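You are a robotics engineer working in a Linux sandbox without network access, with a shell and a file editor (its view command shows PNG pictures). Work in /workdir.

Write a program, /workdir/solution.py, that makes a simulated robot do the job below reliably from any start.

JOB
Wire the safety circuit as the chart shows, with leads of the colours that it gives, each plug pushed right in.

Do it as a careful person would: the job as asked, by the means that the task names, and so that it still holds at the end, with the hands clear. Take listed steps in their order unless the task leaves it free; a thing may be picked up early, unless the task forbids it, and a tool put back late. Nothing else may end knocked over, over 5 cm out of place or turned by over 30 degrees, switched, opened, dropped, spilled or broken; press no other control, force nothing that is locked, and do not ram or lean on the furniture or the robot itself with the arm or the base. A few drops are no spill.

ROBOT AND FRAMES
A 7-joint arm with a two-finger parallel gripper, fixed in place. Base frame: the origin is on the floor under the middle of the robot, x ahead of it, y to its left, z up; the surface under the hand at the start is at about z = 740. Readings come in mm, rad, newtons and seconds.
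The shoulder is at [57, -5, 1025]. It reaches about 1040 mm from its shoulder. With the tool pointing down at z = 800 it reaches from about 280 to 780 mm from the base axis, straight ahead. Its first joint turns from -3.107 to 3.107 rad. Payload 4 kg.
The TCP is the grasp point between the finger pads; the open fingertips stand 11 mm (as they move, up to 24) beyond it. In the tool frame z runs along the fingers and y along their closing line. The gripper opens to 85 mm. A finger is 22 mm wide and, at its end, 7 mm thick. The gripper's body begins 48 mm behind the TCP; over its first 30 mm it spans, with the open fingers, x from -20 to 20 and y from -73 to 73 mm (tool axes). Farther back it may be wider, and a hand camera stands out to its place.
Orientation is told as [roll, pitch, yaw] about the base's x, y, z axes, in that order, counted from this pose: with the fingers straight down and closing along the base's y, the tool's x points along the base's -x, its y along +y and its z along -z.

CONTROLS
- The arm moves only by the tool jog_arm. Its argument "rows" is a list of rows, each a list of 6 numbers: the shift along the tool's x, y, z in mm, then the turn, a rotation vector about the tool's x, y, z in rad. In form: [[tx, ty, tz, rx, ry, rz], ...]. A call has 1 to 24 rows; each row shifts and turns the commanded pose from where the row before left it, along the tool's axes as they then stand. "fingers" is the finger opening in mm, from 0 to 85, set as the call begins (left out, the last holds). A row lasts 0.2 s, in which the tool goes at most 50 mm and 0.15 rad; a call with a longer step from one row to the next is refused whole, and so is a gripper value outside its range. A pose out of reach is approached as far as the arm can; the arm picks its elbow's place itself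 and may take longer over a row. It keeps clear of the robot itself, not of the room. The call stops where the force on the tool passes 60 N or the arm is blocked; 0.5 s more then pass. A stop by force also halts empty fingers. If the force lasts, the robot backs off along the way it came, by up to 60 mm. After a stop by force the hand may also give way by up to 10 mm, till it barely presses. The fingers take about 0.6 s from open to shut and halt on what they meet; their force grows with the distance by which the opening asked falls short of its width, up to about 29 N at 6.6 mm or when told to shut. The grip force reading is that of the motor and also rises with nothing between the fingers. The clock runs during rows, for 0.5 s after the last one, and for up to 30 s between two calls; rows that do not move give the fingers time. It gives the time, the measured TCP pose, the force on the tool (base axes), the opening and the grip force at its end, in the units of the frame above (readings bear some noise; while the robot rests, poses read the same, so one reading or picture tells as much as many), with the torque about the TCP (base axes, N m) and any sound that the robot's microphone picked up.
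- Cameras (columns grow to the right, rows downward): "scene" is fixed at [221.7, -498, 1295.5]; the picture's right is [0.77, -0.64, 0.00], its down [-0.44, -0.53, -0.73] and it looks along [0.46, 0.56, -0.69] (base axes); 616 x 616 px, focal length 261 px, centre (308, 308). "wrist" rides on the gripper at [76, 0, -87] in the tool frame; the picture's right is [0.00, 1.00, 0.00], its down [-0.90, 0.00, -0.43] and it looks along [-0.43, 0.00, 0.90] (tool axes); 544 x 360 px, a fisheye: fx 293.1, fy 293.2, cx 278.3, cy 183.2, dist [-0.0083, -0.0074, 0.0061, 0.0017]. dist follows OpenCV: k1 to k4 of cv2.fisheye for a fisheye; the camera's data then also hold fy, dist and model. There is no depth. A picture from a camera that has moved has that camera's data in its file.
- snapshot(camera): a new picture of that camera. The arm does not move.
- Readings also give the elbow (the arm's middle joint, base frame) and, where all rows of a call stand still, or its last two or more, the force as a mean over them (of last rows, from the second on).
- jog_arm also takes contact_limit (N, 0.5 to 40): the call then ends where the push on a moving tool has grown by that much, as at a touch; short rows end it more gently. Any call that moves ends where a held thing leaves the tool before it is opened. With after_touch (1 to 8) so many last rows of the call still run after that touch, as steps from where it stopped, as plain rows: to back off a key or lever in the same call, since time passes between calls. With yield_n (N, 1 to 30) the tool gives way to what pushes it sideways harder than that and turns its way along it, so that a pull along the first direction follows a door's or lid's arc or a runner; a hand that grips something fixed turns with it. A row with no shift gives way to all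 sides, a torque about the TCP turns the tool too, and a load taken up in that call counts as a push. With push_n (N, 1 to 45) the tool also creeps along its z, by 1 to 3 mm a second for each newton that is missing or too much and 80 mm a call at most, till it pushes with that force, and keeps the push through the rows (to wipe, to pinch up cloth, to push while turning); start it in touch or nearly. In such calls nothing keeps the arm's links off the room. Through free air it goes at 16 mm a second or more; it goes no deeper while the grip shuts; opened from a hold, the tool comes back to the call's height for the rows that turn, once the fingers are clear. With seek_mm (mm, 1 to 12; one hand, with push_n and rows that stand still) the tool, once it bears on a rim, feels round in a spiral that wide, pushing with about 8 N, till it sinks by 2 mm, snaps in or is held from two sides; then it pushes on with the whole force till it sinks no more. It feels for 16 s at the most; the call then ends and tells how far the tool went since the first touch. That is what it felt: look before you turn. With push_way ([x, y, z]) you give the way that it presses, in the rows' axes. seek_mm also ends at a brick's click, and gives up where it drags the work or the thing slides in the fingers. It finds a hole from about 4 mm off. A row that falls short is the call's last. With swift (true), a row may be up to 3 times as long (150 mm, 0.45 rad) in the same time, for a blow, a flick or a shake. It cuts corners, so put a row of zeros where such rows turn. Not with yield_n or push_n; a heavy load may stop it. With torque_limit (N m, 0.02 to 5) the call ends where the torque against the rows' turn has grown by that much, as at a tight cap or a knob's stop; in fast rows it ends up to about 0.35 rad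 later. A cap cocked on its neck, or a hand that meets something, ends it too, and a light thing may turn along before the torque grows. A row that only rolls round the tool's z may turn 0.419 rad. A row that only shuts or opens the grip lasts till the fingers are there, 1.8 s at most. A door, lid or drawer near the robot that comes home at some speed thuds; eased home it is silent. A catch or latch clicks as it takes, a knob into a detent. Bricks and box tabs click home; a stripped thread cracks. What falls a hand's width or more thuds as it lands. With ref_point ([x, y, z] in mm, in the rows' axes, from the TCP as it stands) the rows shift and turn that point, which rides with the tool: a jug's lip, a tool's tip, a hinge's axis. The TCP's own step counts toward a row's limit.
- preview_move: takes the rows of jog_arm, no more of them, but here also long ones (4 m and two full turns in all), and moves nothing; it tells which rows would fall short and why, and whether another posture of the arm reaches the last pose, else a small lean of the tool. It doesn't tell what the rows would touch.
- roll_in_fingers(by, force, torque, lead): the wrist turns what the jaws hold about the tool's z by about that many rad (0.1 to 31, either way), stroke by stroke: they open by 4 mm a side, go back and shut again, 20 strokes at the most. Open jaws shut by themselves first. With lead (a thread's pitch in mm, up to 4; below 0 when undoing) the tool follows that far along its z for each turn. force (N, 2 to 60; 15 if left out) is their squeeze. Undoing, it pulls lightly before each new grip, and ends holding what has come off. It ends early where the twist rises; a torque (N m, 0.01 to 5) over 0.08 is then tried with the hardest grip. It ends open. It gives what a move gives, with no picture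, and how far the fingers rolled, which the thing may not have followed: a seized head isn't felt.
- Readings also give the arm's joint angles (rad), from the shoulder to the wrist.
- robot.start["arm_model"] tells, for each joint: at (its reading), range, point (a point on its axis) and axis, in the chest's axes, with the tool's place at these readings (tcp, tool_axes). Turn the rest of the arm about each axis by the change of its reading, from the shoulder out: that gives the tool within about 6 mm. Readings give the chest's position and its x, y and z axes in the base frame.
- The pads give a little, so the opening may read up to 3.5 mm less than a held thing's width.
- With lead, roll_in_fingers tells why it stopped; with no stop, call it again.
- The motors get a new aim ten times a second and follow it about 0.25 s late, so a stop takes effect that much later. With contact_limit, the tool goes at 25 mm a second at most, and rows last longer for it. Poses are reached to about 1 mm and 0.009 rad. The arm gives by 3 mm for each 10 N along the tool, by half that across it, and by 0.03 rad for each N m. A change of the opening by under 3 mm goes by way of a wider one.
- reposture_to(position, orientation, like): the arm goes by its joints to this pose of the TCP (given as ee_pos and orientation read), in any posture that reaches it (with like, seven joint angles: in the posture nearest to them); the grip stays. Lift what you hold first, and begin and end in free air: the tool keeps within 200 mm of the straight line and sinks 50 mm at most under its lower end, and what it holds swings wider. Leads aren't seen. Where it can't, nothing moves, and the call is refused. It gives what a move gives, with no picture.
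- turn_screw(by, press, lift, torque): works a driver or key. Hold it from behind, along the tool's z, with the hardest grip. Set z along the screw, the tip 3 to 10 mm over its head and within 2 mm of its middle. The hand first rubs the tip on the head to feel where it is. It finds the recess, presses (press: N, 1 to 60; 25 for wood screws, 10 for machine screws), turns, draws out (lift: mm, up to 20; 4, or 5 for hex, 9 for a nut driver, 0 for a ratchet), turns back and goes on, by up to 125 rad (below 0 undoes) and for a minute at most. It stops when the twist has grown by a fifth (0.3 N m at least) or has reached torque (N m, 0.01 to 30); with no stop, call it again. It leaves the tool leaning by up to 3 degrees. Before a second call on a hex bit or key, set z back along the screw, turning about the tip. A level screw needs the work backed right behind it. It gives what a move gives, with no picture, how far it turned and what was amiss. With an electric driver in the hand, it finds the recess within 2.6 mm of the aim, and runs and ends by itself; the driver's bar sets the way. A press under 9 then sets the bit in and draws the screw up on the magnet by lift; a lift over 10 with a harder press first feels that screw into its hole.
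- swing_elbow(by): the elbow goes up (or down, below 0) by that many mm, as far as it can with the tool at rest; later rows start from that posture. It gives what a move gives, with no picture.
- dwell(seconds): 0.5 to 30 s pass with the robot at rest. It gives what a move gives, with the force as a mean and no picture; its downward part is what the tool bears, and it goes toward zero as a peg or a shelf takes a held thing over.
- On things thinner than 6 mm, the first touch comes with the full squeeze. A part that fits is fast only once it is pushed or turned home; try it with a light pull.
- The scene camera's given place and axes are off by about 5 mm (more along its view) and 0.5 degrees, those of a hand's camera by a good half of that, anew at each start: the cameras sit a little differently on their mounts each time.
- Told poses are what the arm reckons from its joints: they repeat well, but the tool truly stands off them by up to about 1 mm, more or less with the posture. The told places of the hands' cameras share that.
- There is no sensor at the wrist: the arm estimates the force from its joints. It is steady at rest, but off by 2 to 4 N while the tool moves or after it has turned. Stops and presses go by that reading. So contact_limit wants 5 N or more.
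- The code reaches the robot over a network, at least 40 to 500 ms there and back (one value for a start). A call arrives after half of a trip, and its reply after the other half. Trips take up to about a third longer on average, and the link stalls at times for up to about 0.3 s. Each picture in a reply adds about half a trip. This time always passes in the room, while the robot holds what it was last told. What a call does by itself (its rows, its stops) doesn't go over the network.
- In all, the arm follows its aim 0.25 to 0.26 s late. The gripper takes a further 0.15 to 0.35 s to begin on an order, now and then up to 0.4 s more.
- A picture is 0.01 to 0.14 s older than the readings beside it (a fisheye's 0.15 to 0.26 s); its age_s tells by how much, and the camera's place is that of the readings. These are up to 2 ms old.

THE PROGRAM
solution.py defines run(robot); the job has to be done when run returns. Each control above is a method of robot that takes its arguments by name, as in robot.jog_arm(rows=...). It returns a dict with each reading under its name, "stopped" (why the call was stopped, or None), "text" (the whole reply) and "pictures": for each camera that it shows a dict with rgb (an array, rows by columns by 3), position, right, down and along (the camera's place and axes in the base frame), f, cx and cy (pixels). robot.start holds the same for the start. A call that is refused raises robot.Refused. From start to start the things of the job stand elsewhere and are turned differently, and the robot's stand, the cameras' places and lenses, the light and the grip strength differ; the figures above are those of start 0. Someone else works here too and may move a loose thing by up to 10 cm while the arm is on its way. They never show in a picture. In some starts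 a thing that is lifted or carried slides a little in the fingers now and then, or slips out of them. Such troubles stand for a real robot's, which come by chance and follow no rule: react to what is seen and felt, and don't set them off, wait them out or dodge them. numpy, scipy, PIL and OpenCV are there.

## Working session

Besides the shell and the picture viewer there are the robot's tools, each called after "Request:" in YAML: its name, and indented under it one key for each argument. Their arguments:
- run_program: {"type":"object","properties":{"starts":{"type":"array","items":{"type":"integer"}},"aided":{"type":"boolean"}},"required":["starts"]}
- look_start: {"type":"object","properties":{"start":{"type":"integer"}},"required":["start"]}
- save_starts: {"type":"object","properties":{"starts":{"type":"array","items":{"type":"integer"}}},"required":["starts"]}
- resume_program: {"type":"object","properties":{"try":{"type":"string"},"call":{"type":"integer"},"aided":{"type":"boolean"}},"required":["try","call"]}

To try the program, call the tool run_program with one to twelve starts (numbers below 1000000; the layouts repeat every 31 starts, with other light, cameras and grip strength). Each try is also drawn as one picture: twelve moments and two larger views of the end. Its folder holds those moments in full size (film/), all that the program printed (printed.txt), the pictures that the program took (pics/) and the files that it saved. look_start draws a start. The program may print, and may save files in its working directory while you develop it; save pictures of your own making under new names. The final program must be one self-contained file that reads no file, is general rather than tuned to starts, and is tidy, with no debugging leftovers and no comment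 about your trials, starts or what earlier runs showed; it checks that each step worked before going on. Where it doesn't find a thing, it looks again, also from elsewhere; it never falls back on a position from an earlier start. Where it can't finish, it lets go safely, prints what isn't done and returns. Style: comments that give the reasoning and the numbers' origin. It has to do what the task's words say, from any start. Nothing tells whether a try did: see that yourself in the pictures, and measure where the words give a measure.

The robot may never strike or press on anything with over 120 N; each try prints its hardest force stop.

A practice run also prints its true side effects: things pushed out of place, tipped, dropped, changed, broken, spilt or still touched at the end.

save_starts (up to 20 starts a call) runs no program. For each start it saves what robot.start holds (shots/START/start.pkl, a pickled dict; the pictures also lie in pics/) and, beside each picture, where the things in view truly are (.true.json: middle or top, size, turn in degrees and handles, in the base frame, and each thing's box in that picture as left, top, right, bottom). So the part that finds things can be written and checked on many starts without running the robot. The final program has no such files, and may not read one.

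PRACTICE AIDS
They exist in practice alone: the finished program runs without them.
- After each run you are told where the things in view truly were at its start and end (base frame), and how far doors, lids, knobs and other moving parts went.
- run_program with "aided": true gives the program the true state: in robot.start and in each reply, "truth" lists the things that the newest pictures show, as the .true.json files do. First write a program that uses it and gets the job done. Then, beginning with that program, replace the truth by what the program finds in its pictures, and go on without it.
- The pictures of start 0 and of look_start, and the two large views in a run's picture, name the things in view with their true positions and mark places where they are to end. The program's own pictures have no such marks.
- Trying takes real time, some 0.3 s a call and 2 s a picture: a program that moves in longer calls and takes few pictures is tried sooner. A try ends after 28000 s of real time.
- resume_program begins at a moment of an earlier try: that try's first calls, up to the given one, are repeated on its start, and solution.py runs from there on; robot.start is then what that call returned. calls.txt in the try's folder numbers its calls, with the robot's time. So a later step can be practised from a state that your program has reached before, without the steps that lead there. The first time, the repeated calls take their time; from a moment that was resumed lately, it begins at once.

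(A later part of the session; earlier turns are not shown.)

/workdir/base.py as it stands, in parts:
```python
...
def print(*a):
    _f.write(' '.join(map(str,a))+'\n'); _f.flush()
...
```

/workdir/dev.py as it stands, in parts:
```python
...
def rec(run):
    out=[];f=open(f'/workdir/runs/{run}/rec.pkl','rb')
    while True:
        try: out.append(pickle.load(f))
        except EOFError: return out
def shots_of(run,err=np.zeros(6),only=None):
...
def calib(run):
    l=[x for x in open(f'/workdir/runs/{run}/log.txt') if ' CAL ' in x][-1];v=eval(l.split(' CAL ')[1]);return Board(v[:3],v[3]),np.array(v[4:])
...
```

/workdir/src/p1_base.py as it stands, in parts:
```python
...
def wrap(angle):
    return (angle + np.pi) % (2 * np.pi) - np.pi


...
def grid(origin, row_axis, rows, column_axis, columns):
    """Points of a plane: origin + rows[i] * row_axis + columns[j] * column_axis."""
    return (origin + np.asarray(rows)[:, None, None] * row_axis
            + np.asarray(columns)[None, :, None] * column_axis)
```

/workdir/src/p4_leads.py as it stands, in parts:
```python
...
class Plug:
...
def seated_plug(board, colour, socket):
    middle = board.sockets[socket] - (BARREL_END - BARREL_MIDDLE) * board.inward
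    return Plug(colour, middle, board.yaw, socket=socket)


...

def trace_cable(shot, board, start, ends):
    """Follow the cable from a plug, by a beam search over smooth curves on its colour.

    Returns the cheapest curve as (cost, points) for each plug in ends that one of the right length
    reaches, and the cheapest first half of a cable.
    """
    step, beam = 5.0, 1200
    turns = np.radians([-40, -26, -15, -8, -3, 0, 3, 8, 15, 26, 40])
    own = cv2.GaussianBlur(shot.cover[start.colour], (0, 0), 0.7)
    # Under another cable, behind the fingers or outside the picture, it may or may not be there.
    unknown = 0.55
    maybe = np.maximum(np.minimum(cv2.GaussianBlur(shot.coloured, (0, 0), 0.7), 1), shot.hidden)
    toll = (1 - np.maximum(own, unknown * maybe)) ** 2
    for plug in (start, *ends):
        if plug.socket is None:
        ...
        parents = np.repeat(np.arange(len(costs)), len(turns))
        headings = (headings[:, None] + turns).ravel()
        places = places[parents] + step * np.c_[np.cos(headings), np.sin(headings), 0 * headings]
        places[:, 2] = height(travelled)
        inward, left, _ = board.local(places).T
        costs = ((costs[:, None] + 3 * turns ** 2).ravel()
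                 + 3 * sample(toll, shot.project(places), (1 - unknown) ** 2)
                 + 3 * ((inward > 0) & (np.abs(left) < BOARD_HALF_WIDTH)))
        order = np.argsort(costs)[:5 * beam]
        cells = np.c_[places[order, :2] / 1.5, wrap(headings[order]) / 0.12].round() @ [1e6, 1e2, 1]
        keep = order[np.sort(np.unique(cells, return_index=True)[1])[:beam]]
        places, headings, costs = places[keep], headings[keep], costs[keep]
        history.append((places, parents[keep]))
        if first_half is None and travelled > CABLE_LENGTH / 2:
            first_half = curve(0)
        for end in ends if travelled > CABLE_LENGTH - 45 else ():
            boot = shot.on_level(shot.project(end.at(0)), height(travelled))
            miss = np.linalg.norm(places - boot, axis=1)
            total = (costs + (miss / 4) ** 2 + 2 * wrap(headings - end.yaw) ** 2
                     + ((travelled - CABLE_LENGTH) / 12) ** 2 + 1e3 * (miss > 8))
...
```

View /workdir/v/a.png

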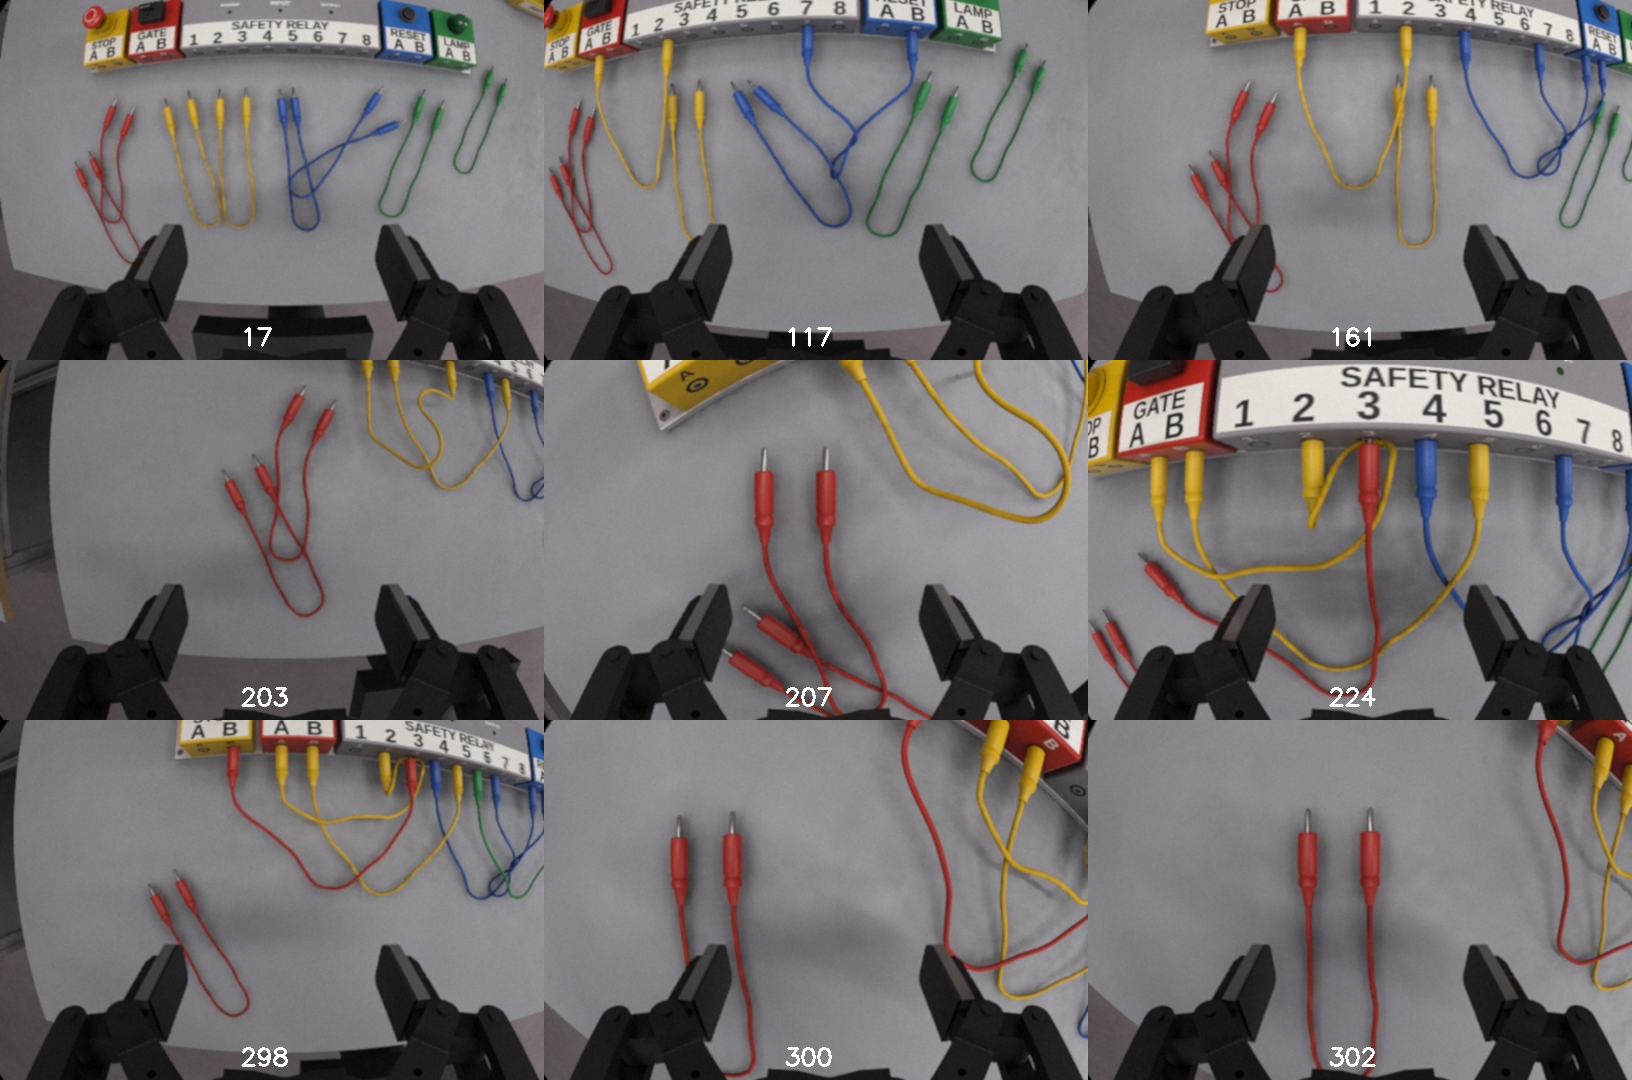

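```bash
cd /workdir && python - <<'E'
from dev import *
np.set_printoptions(linewidth=200,suppress=True,precision=2)
for run in ('008_start0','008_start1','008_start10'):
    R=rec(run);J=[(i,r['joint angles'],r['elbow']) for i,(n,k,r) in enumerate(R) if 'joint angles' in r]
    print(run,calib(run)[0].origin)
    for i,j,e in J[:15]: print(' ',i,np.array(j),e)
    A=np.array([j for i,j,e in J[15:]]);print(' min',A.min(0),'\n max',A.max(0),'\n med',np.median(A,0),' elbow z min',min(e[2] for i,j,e in J))
print(R[0][2]['arm_model'])
print([ (k,type(v)) for k,v in R[42][2].items()])
print([r['text'] for n,k,r in R if 'snap' in r.get('text','') and n!='snapshot'][0])
E
grep -n "repos" -r runs/00[2-7]*/calls.txt | head -5
```

```text
008_start0 [643.61   0.72 774.59]
  0 [-0.49  0.52 -1.08  1.36  0.45  1.53  2.59] [235.1, -104.1, 1394.2]
  1 [-0.29  0.4  -0.67  1.36  0.25  1.47  1.2 ] [210.0, -51.8, 1413.9]
  2 [-0.17  0.22 -0.33  1.72  0.17  0.79 -0.23] [146.0, -21.1, 1436.2]
  4 [ 1.07  0.76  0.71  2.15  0.68 -0.2  -1.34] [207.9, 253.8, 1326.1]
  6 [ 0.36  0.7   0.76  2.15  1.68 -0.84 -0.87] [319.2, 90.1, 1344.1]
  8 [ 0.56  0.75  0.81  2.35  0.84 -0.65 -0.98] [309.0, 149.0, 1330.0]
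  10 [ 0.45  0.62  0.42  2.13  0.66  0.2  -1.57] [283.1, 100.8, 1366.9]
  12 [-0.1   0.76  0.7   2.14  1.27 -0.77 -0.9 ] [350.9, -35.1, 1327.1]
  14 [ 0.61  0.43  0.84  1.87  1.86 -0.36 -1.99] [211.0, 95.9, 1405.9]
  16 [ 1.36  0.4   1.85  1.81  2.59 -1.2  -2.54] [108.1, 163.0, 1410.0]
  18 [ 1.84  0.97  1.91  1.85  2.21 -1.43 -2.98] [-19.9, 342.0, 1256.9]
  20 [ 1.61  0.73  1.98  2.08  2.33 -1.23 -2.51] [64.0, 285.1, 1334.9]
  22 [ 0.75  0.41  1.57  2.    2.45 -1.06 -2.03] [195.9, 109.9, 1408.2]
  24 [-0.02  0.56  1.24  1.69  2.33 -1.25 -1.7 ] [290.1, -14.0, 1376.9]
  26 [ 1.61  0.72  1.97  2.08  2.33 -1.22 -2.51] [65.3, 281.0, 1337.9]
 min [-0.01  0.53  1.    1.18  1.65 -2.05 -3.06] 
 max [ 1.84  1.69  2.33  2.19  2.36 -0.83 -1.29] 
 med [ 0.73  1.11  1.24  1.66  1.97 -1.2  -2.36]  elbow z min 969.8
008_start1 [643.58  50.02 773.54]
  0 [ 0.32  0.39 -0.35  1.24  0.13  1.53  2.49] [211.0, 44.0, 1415.2]
  1 [ 0.5   0.37 -0.07  1.25  0.02  1.53  1.01] [195.0, 67.1, 1417.1]
  2 [ 0.33  0.2   0.27  1.73 -0.04  0.78 -0.04] [141.2, 22.1, 1437.0]
  4 [ 1.06  0.75  0.57  2.05  0.01 -0.06 -0.73] [205.9, 251.1, 1329.0]
  6 [-0.58  0.76 -0.79  2.12  1.08  0.21 -0.2 ] [294.9, -164.1, 1332.9]
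  8 [ 0.36  0.63  0.29  2.31  0.21 -0.39 -0.39] [296.1, 82.0, 1362.8]
  10 [ 0.79  0.71  0.74  2.1  -0.33  0.24 -0.73] [260.2, 193.0, 1341.1]
  12 [-0.54  0.65 -0.1   2.21  0.67 -0.33 -0.22] [275.0, -134.9, 1360.0]
  14 [ 0.18  0.36  0.09  1.84  0.34  0.15 -0.43] [206.1, 22.1, 1418.9]
  16 [ 0.01  0.04 -0.14  1.77  0.05  1.04 -0.17] [75.0, -4.9, 1444.9]
  18 [ 0.67  0.43 -0.34  1.58  0.4   1.05 -1.15] [198.1, 101.1, 1409.0]
  20 [ 0.27  0.12 -0.29  1.97  0.22  0.85 -0.68] [110.0, 8.1, 1443.0]
  22 [-0.15  0.05 -0.02  2.05 -0.04  0.8   0.15] [79.2, -8.0, 1444.9]
  24 [-0.58  0.39  0.11  1.61 -0.24  0.97  0.79] [190.0, -91.1, 1415.0]
  26 [-0.16  0.04 -0.04  2.05 -0.04  0.8   0.14] [77.2, -8.1, 1445.1]
 min [-1.31  0.17 -1.31  0.93  0.03  0.33 -1.79] 
 max [0.58 1.16 0.35 2.11 1.11 1.44 0.46] 
 med [-0.19  0.9  -0.59  1.49  0.62  0.89 -0.55]  elbow z min 1195.2
008_start10 [694.01 100.47 774.01]
  0 [ 0.9   0.32 -0.01  1.6   0.    1.22  2.23] [146.0, 101.0, 1424.0]
  1 [ 1.11  0.33  0.28  1.61 -0.09  1.23  0.75] [125.0, 120.3, 1423.1]
  2 [ 0.7   0.22  0.75  1.75 -0.21  0.79  0.11] [139.1, 57.8, 1434.0]
  4 [ 1.08  0.85  0.62  1.8  -0.42  0.14 -0.35] [216.0, 278.8, 1297.9]
  6 [-0.27  0.73 -0.53  1.94  0.29  0.19  0.44] [328.2, -79.9, 1339.8]
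  8 [ 0.36  0.67  0.14  2.11 -0.32 -0.23  0.05] [307.1, 87.1, 1354.1]
  10 [ 0.98  0.9   0.99  1.89 -0.71  0.51 -0.5 ] [254.0, 271.0, 1282.0]
  12 [-0.45  0.69 -0.24  2.1   0.11 -0.21  0.19] [299.0, -121.0, 1350.2]
  14 [ 0.48  0.48  0.39  1.66 -0.14  0.22 -0.08] [237.0, 86.0, 1397.0]
  16 [ 0.63  0.17  0.45  1.64 -0.02  1.05 -0.2 ] [121.9, 38.0, 1438.8]
  18 [ 0.99  0.53  0.35  1.39 -0.01  1.05 -0.7 ] [183.1, 177.9, 1385.9]
  20 [ 0.87  0.21  0.38  1.87  0.06  0.85 -0.54] [123.1, 65.1, 1435.9]
  22 [ 0.41  0.2   0.53  1.9  -0.17  0.82  0.2 ] [140.1, 28.1, 1436.9]
  24 [-0.11  0.3   0.57  1.78 -0.39  0.94  0.85] [186.9, -19.9, 1426.0]
  26 [ 0.83  0.21  0.35  1.87  0.06  0.85 -0.54] [124.0, 61.9, 1436.2]
 min [-0.33  0.19 -0.12  0.53 -1.11  0.18 -0.95] 
 max [ 1.29  1.36  1.29  2.22 -0.    1.44  1.77] 
 med [ 0.41  0.93  0.58  1.4  -0.59  0.92  0.27]  elbow z min 1106.9
{'at': [0.90321, 0.32114, -0.01134, 1.60064, 0.00384, 1.21876, 2.22617], 'range': [[-3.05433, 3.05433], [-2.19911, 2.19911], [-3.05433, 3.05433], [0.03491, 2.53073], [-3.05433, 3.05433], [-2.04204, 2.04204], [-3.05433, 3.05433]], 'point': [[60.0, 0.0, -128.4], [64.2, -3.3, 0.0], [110.3, 44.9, 199.6], [146.4, 100.9, 399.3], [260.6, 260.0, 327.6], [321.1, 338.9, 291.2], [321.1, 339.2, 123.7]], 'axis': [[0.0, 0.0, 1.0], [-0.7854, 0.619, 0.0], [-0.1954, -0.2479, -0.9489], [-0.792, 0.6105, 0.0036], [-0.5723, -0.7444, 0.3439], [-0.7928, 0.6095, 0.0], [-0.0006, -0.0009, 1.0]], 'slides': [False, False, False, False, False, False, False], 'tcp': [321.2, 339.3, -18.3], 'tool_axes': [[-1.0, 0.0, -0.0006], [0.0, 1.0, 0.0009], [0.0006, 0.0009, -1.0]]}
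[('stopped', <class 'NoneType'>), ('text', <class 'str'>), ('time', <class 'float'>), ('ee_pos', <class 'list'>), ('orientation', <class 'list'>), ('ft_force', <class 'list'>), ('moment', <class 'list'>), ('finger_gap', <class 'float'>), ('gripper_force', <class 'float'>), ('joint angles', <class 'list'>), ('elbow', <class 'list'>), ("joints allow a turn about the tool's z of", <class 'list'>), ('chest position', <class 'list'>), ('chest axes', <class 'list'>), ('truth', <class 'list'>), ('pictures', <class 'dict'>)]
time: 70.0
ee_pos: [673.4, 185.5, 793.7]
orientation: [0.002, 0.078, 3.14]
ft_force: [-18.2, -3.4, 3.9]
mean force: [-18.08, -3.28, 4.12]
moment: [0.04, -0.13, -0.18]
finger_gap: 12.9
gripper_force: 35.6
joint angles: [0.379, 0.972, 0.162, 1.136, -0.134, 0.969, -0.222]
elbow: [386.0, 124.0, 1261.2]
joints allow a turn about the tool's z of: [3.316, -3.84]
chest position: [-0.5, -0.0, 1024.7]
chest axes: [[1.0, 0.0, 0.0005], [0.0, 1.0, 0.0001], [-0.0005, -0.0001, 1.0]]
heard: snap
runs/004_start0/calls.txt:23:23 36.2 s reposture_to
```

```bash
cd /workdir && python - <<'E'
import re
s=open('src/p4_leads.py').read()
old=s[s.index("        order = np.argsort(costs)[:5 * beam]"):s.index("        places, headings, costs = places[keep]")]
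new='''        # The beam is kept wide: one curve for each pose, and only so many for each neighbourhood.
        keep = np.argsort(costs)
        keep = keep[first_few(np.c_[places[keep, :2] / 1.5, wrap(headings[keep]) / 0.12], 1)]
        keep = keep[first_few(places[keep, :2] / 10, 16)][:beam]
'''
s=s.replace(old,new)
s=s.replace('''def trace_cable(''','''def first_few(places, few):
    """Marks the first few of the places in each cell of a unit grid."""
    cells = np.round(places) @ 1e3 ** np.arange(places.shape[1])
    order = np.argsort(cells, kind="stable")
    marks = np.ones(len(cells), bool)
    marks[order[few:]] = cells[order[few:]] != cells[order[:-few]]
    return marks


def trace_cable(''')
s=s.replace("step, beam = 5.0, 1200","step, beam = 5.0, 1500")
open('src/p4_leads.py','w').write(s)
E
cat > t3.py <<'E'
# re-run the cable tracing on the survey shots of runs
from dev import *
import time,re
for run in sys.argv[1:]:
    b,e=calib(run);I={int(l[1:].split()[0]):l for l in open(f'runs/{run}/log.txt') if ' PAIR ' in l};S=shots_of(run,e,I)
    for i,l in I.items():
        col=l.split()[3];P,D=l.split(col,1)[1].split('] [',1);P=eval(P+']');D=eval('['+D);s=S[i]
        plugs=[seated_plug(b,col,k) if k is not None else Plug(col,np.r_[xy,b.table+6.5],np.radians(y)) for k,xy,y in P]
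        t=time.time();T=[trace_cable(s,b,p,[o for o in plugs if o is not p])[0] for p in plugs];t=time.time()-t
        c=lambda a,b:min(70,round(T[a].get(plugs[b],[70])[0]))
        D=sorted(D,key=lambda d:d[1]);tot=[sum(min(c(a,b),c(b,a)) for a,b,_ in k) for k,v in D];old=[sum(x for a,b,x in k) for k,v in D]
        print(run[-2:],i,col[0],sum(p.socket is not None for p in plugs),[(c(a,b),c(b,a)) for a,b,_ in D[0][0]],'margin',min(tot[1:])-tot[0],'old',min(old[1:])-old[0],'%.1fs'%t)
E
python t3.py 008_start1 008_start10 008_start0
```

```text
t1 19 r 0 [(12, 13), (16, 16)] margin 36 old 112 1.4s
t1 21 y 0 [(12, 12), (11, 11)] margin 1 old 1 1.3s
t1 23 b 0 [(17, 17), (14, 13)] margin 16 old 18 1.4s
t1 25 g 0 [(28, 28), (40, 39)] margin 73 old 42 1.3s
t1 27 b 0 [(16, 16), (15, 13)] margin 19 old 19 1.3s
t1 49 b 1 [(14, 11), (15, 15)] margin 34 old 74 1.4s
t1 71 y 0 [(11, 12), (12, 12)] margin 0 old 1 1.2s
t1 93 y 1 [(6, 6), (11, 11)] margin 9 old 3 1.2s
t1 117 b 2 [(16, 17), (16, 16)] margin 38 old 45 1.2s
t1 139 b 3 [(16, 15), (14, 15)] margin 4 old 4 1.2s
t1 161 y 2 [(10, 10), (14, 14)] margin 45 old 72 1.2s
t1 181 y 3 [(10, 9), (8, 8)] margin 1 old 1 1.2s
t1 203 r 0 [(11, 11), (16, 16)] margin 37 old 114 1.2s
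t1 226 r 1 [(13, 13), (24, 24)] margin 103 old 103 1.1s
t1 246 g 0 [(30, 30), (38, 39)] margin 72 old 41 1.2s
t1 272 g 1 [(28, 29), (38, 38)] margin 74 old 74 1.1s
t1 298 r 2 [(10, 10), (23, 23)] margin 107 old 108 1.1s
t1 318 r 3 [(10, 10), (11, 11)] margin 10 old 10 1.2s
t1 338 g 2 [(20, 24), (36, 36)] margin 84 old 84 1.1s
t1 362 g 3 [(18, 21), (22, 24)] margin 13 old 12 1.2s
10 19 r 0 [(13, 13), (8, 9)] margin 119 old 119 1.3s
10 21 y 0 [(7, 7), (9, 8)] margin 125 old 125 1.2s
10 23 b 0 [(10, 11), (10, 10)] margin 81 old 120 1.2s
10 25 g 0 [(15, 15), (9, 9)] margin 27 old 116 1.2s
10 27 y 0 [(7, 7), (8, 8)] margin 125 old 125 1.2s
10 51 y 1 [(5, 5), (8, 8)] margin 94 old 127 1.2s
10 73 b 0 [(10, 10), (11, 11)] margin 73 old 119 1.2s
10 95 b 1 [(9, 9), (9, 9)] margin 83 old 82 1.3s
10 117 y 2 [(4, 4), (9, 9)] margin 104 old 127 1.2s
10 139 y 3 [(4, 4), (5, 4)] margin 1 old 1 1.2s
10 159 b 2 [(6, 6), (9, 9)] margin 18 old 18 1.1s
10 171 b 2 [(6, 6), (9, 9)] margin 18 old 18 1.1s
10 191 b 3 [(9, 9), (8, 9)] margin 22 old 22 1.1s
10 209 b 3 [(44, 43), (9, 11)] margin 1 old 27 1.1s
10 231 r 0 [(12, 12), (8, 9)] margin 120 old 119 1.1s
10 255 r 1 [(14, 15), (6, 7)] margin 120 old 120 1.1s
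10 275 g 0 [(16, 17), (10, 11)] margin 24 old 113 1.1s
10 300 g 1 [(12, 14), (25, 24)] margin 104 old 103 1.0s
10 321 r 2 [(4, 6), (13, 12)] margin 124 old 124 1.0s
10 342 r 3 [(5, 6), (6, 6)] margin 20 old 18 1.0s
10 363 g 2 [(13, 15), (23, 24)] margin 104 old 103 1.0s
10 384 g 3 [(13, 14), (10, 11)] margin 16 old 14 1.1s
t0 19 r 0 [(5, 5), (6, 6)] margin 129 old 129 1.1s
t0 21 y 0 [(4, 4), (4, 4)] margin 132 old 132 1.1s
t0 23 b 0 [(6, 6), (5, 6)] margin 39 old 129 1.1s
t0 25 g 0 [(6, 6), (7, 8)] margin 127 old 127 1.1s
t0 27 y 0 [(4, 5), (4, 4)] margin 132 old 132 1.1s
t0 49 y 1 [(7, 7), (5, 5)] margin 68 old 128 1.1s
t0 70 y 2 [(3, 3), (5, 5)] margin 84 old 84 1.1s
t0 91 y 3 [(2, 3), (3, 3)] margin 1 old -1 1.1s
t0 111 r 0 [(6, 6), (5, 5)] margin 129 old 128 1.1s
t0 132 r 1 [(4, 4), (10, 10)] margin 126 old 127 1.1s
t0 156 b 0 [(5, 5), (6, 6)] margin 39 old 129 1.1s
t0 177 b 1 [(5, 6), (6, 6)] margin 129 old 129 1.1s
t0 190 b 1 [(5, 5), (6, 6)] margin 80 old 129 1.1s
t0 210 b 2 [(5, 6), (6, 6)] margin 33 old 71 1.1s
t0 225 b 2 [(6, 6), (5, 5)] margin 53 old 84 1.1s
t0 245 b 3 [(6, 7), (4, 5)] margin 63 old 79 1.1s
t0 266 g 0 [(7, 7), (8, 8)] margin 125 old 126 1.1s
t0 287 g 1 [(12, 12), (13, 13)] margin 115 old 115 1.1s
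t0 307 r 2 [(3, 3), (10, 10)] margin 127 old 127 1.1s
t0 318 r 2 [(3, 4), (11, 10)] margin 127 old 127 1.1s
t0 329 r 2 [(3, 3), (10, 10)] margin 127 old 127 1.1s
t0 340 r 2 [(3, 3), (10, 10)] margin 127 old 127 1.1s
```

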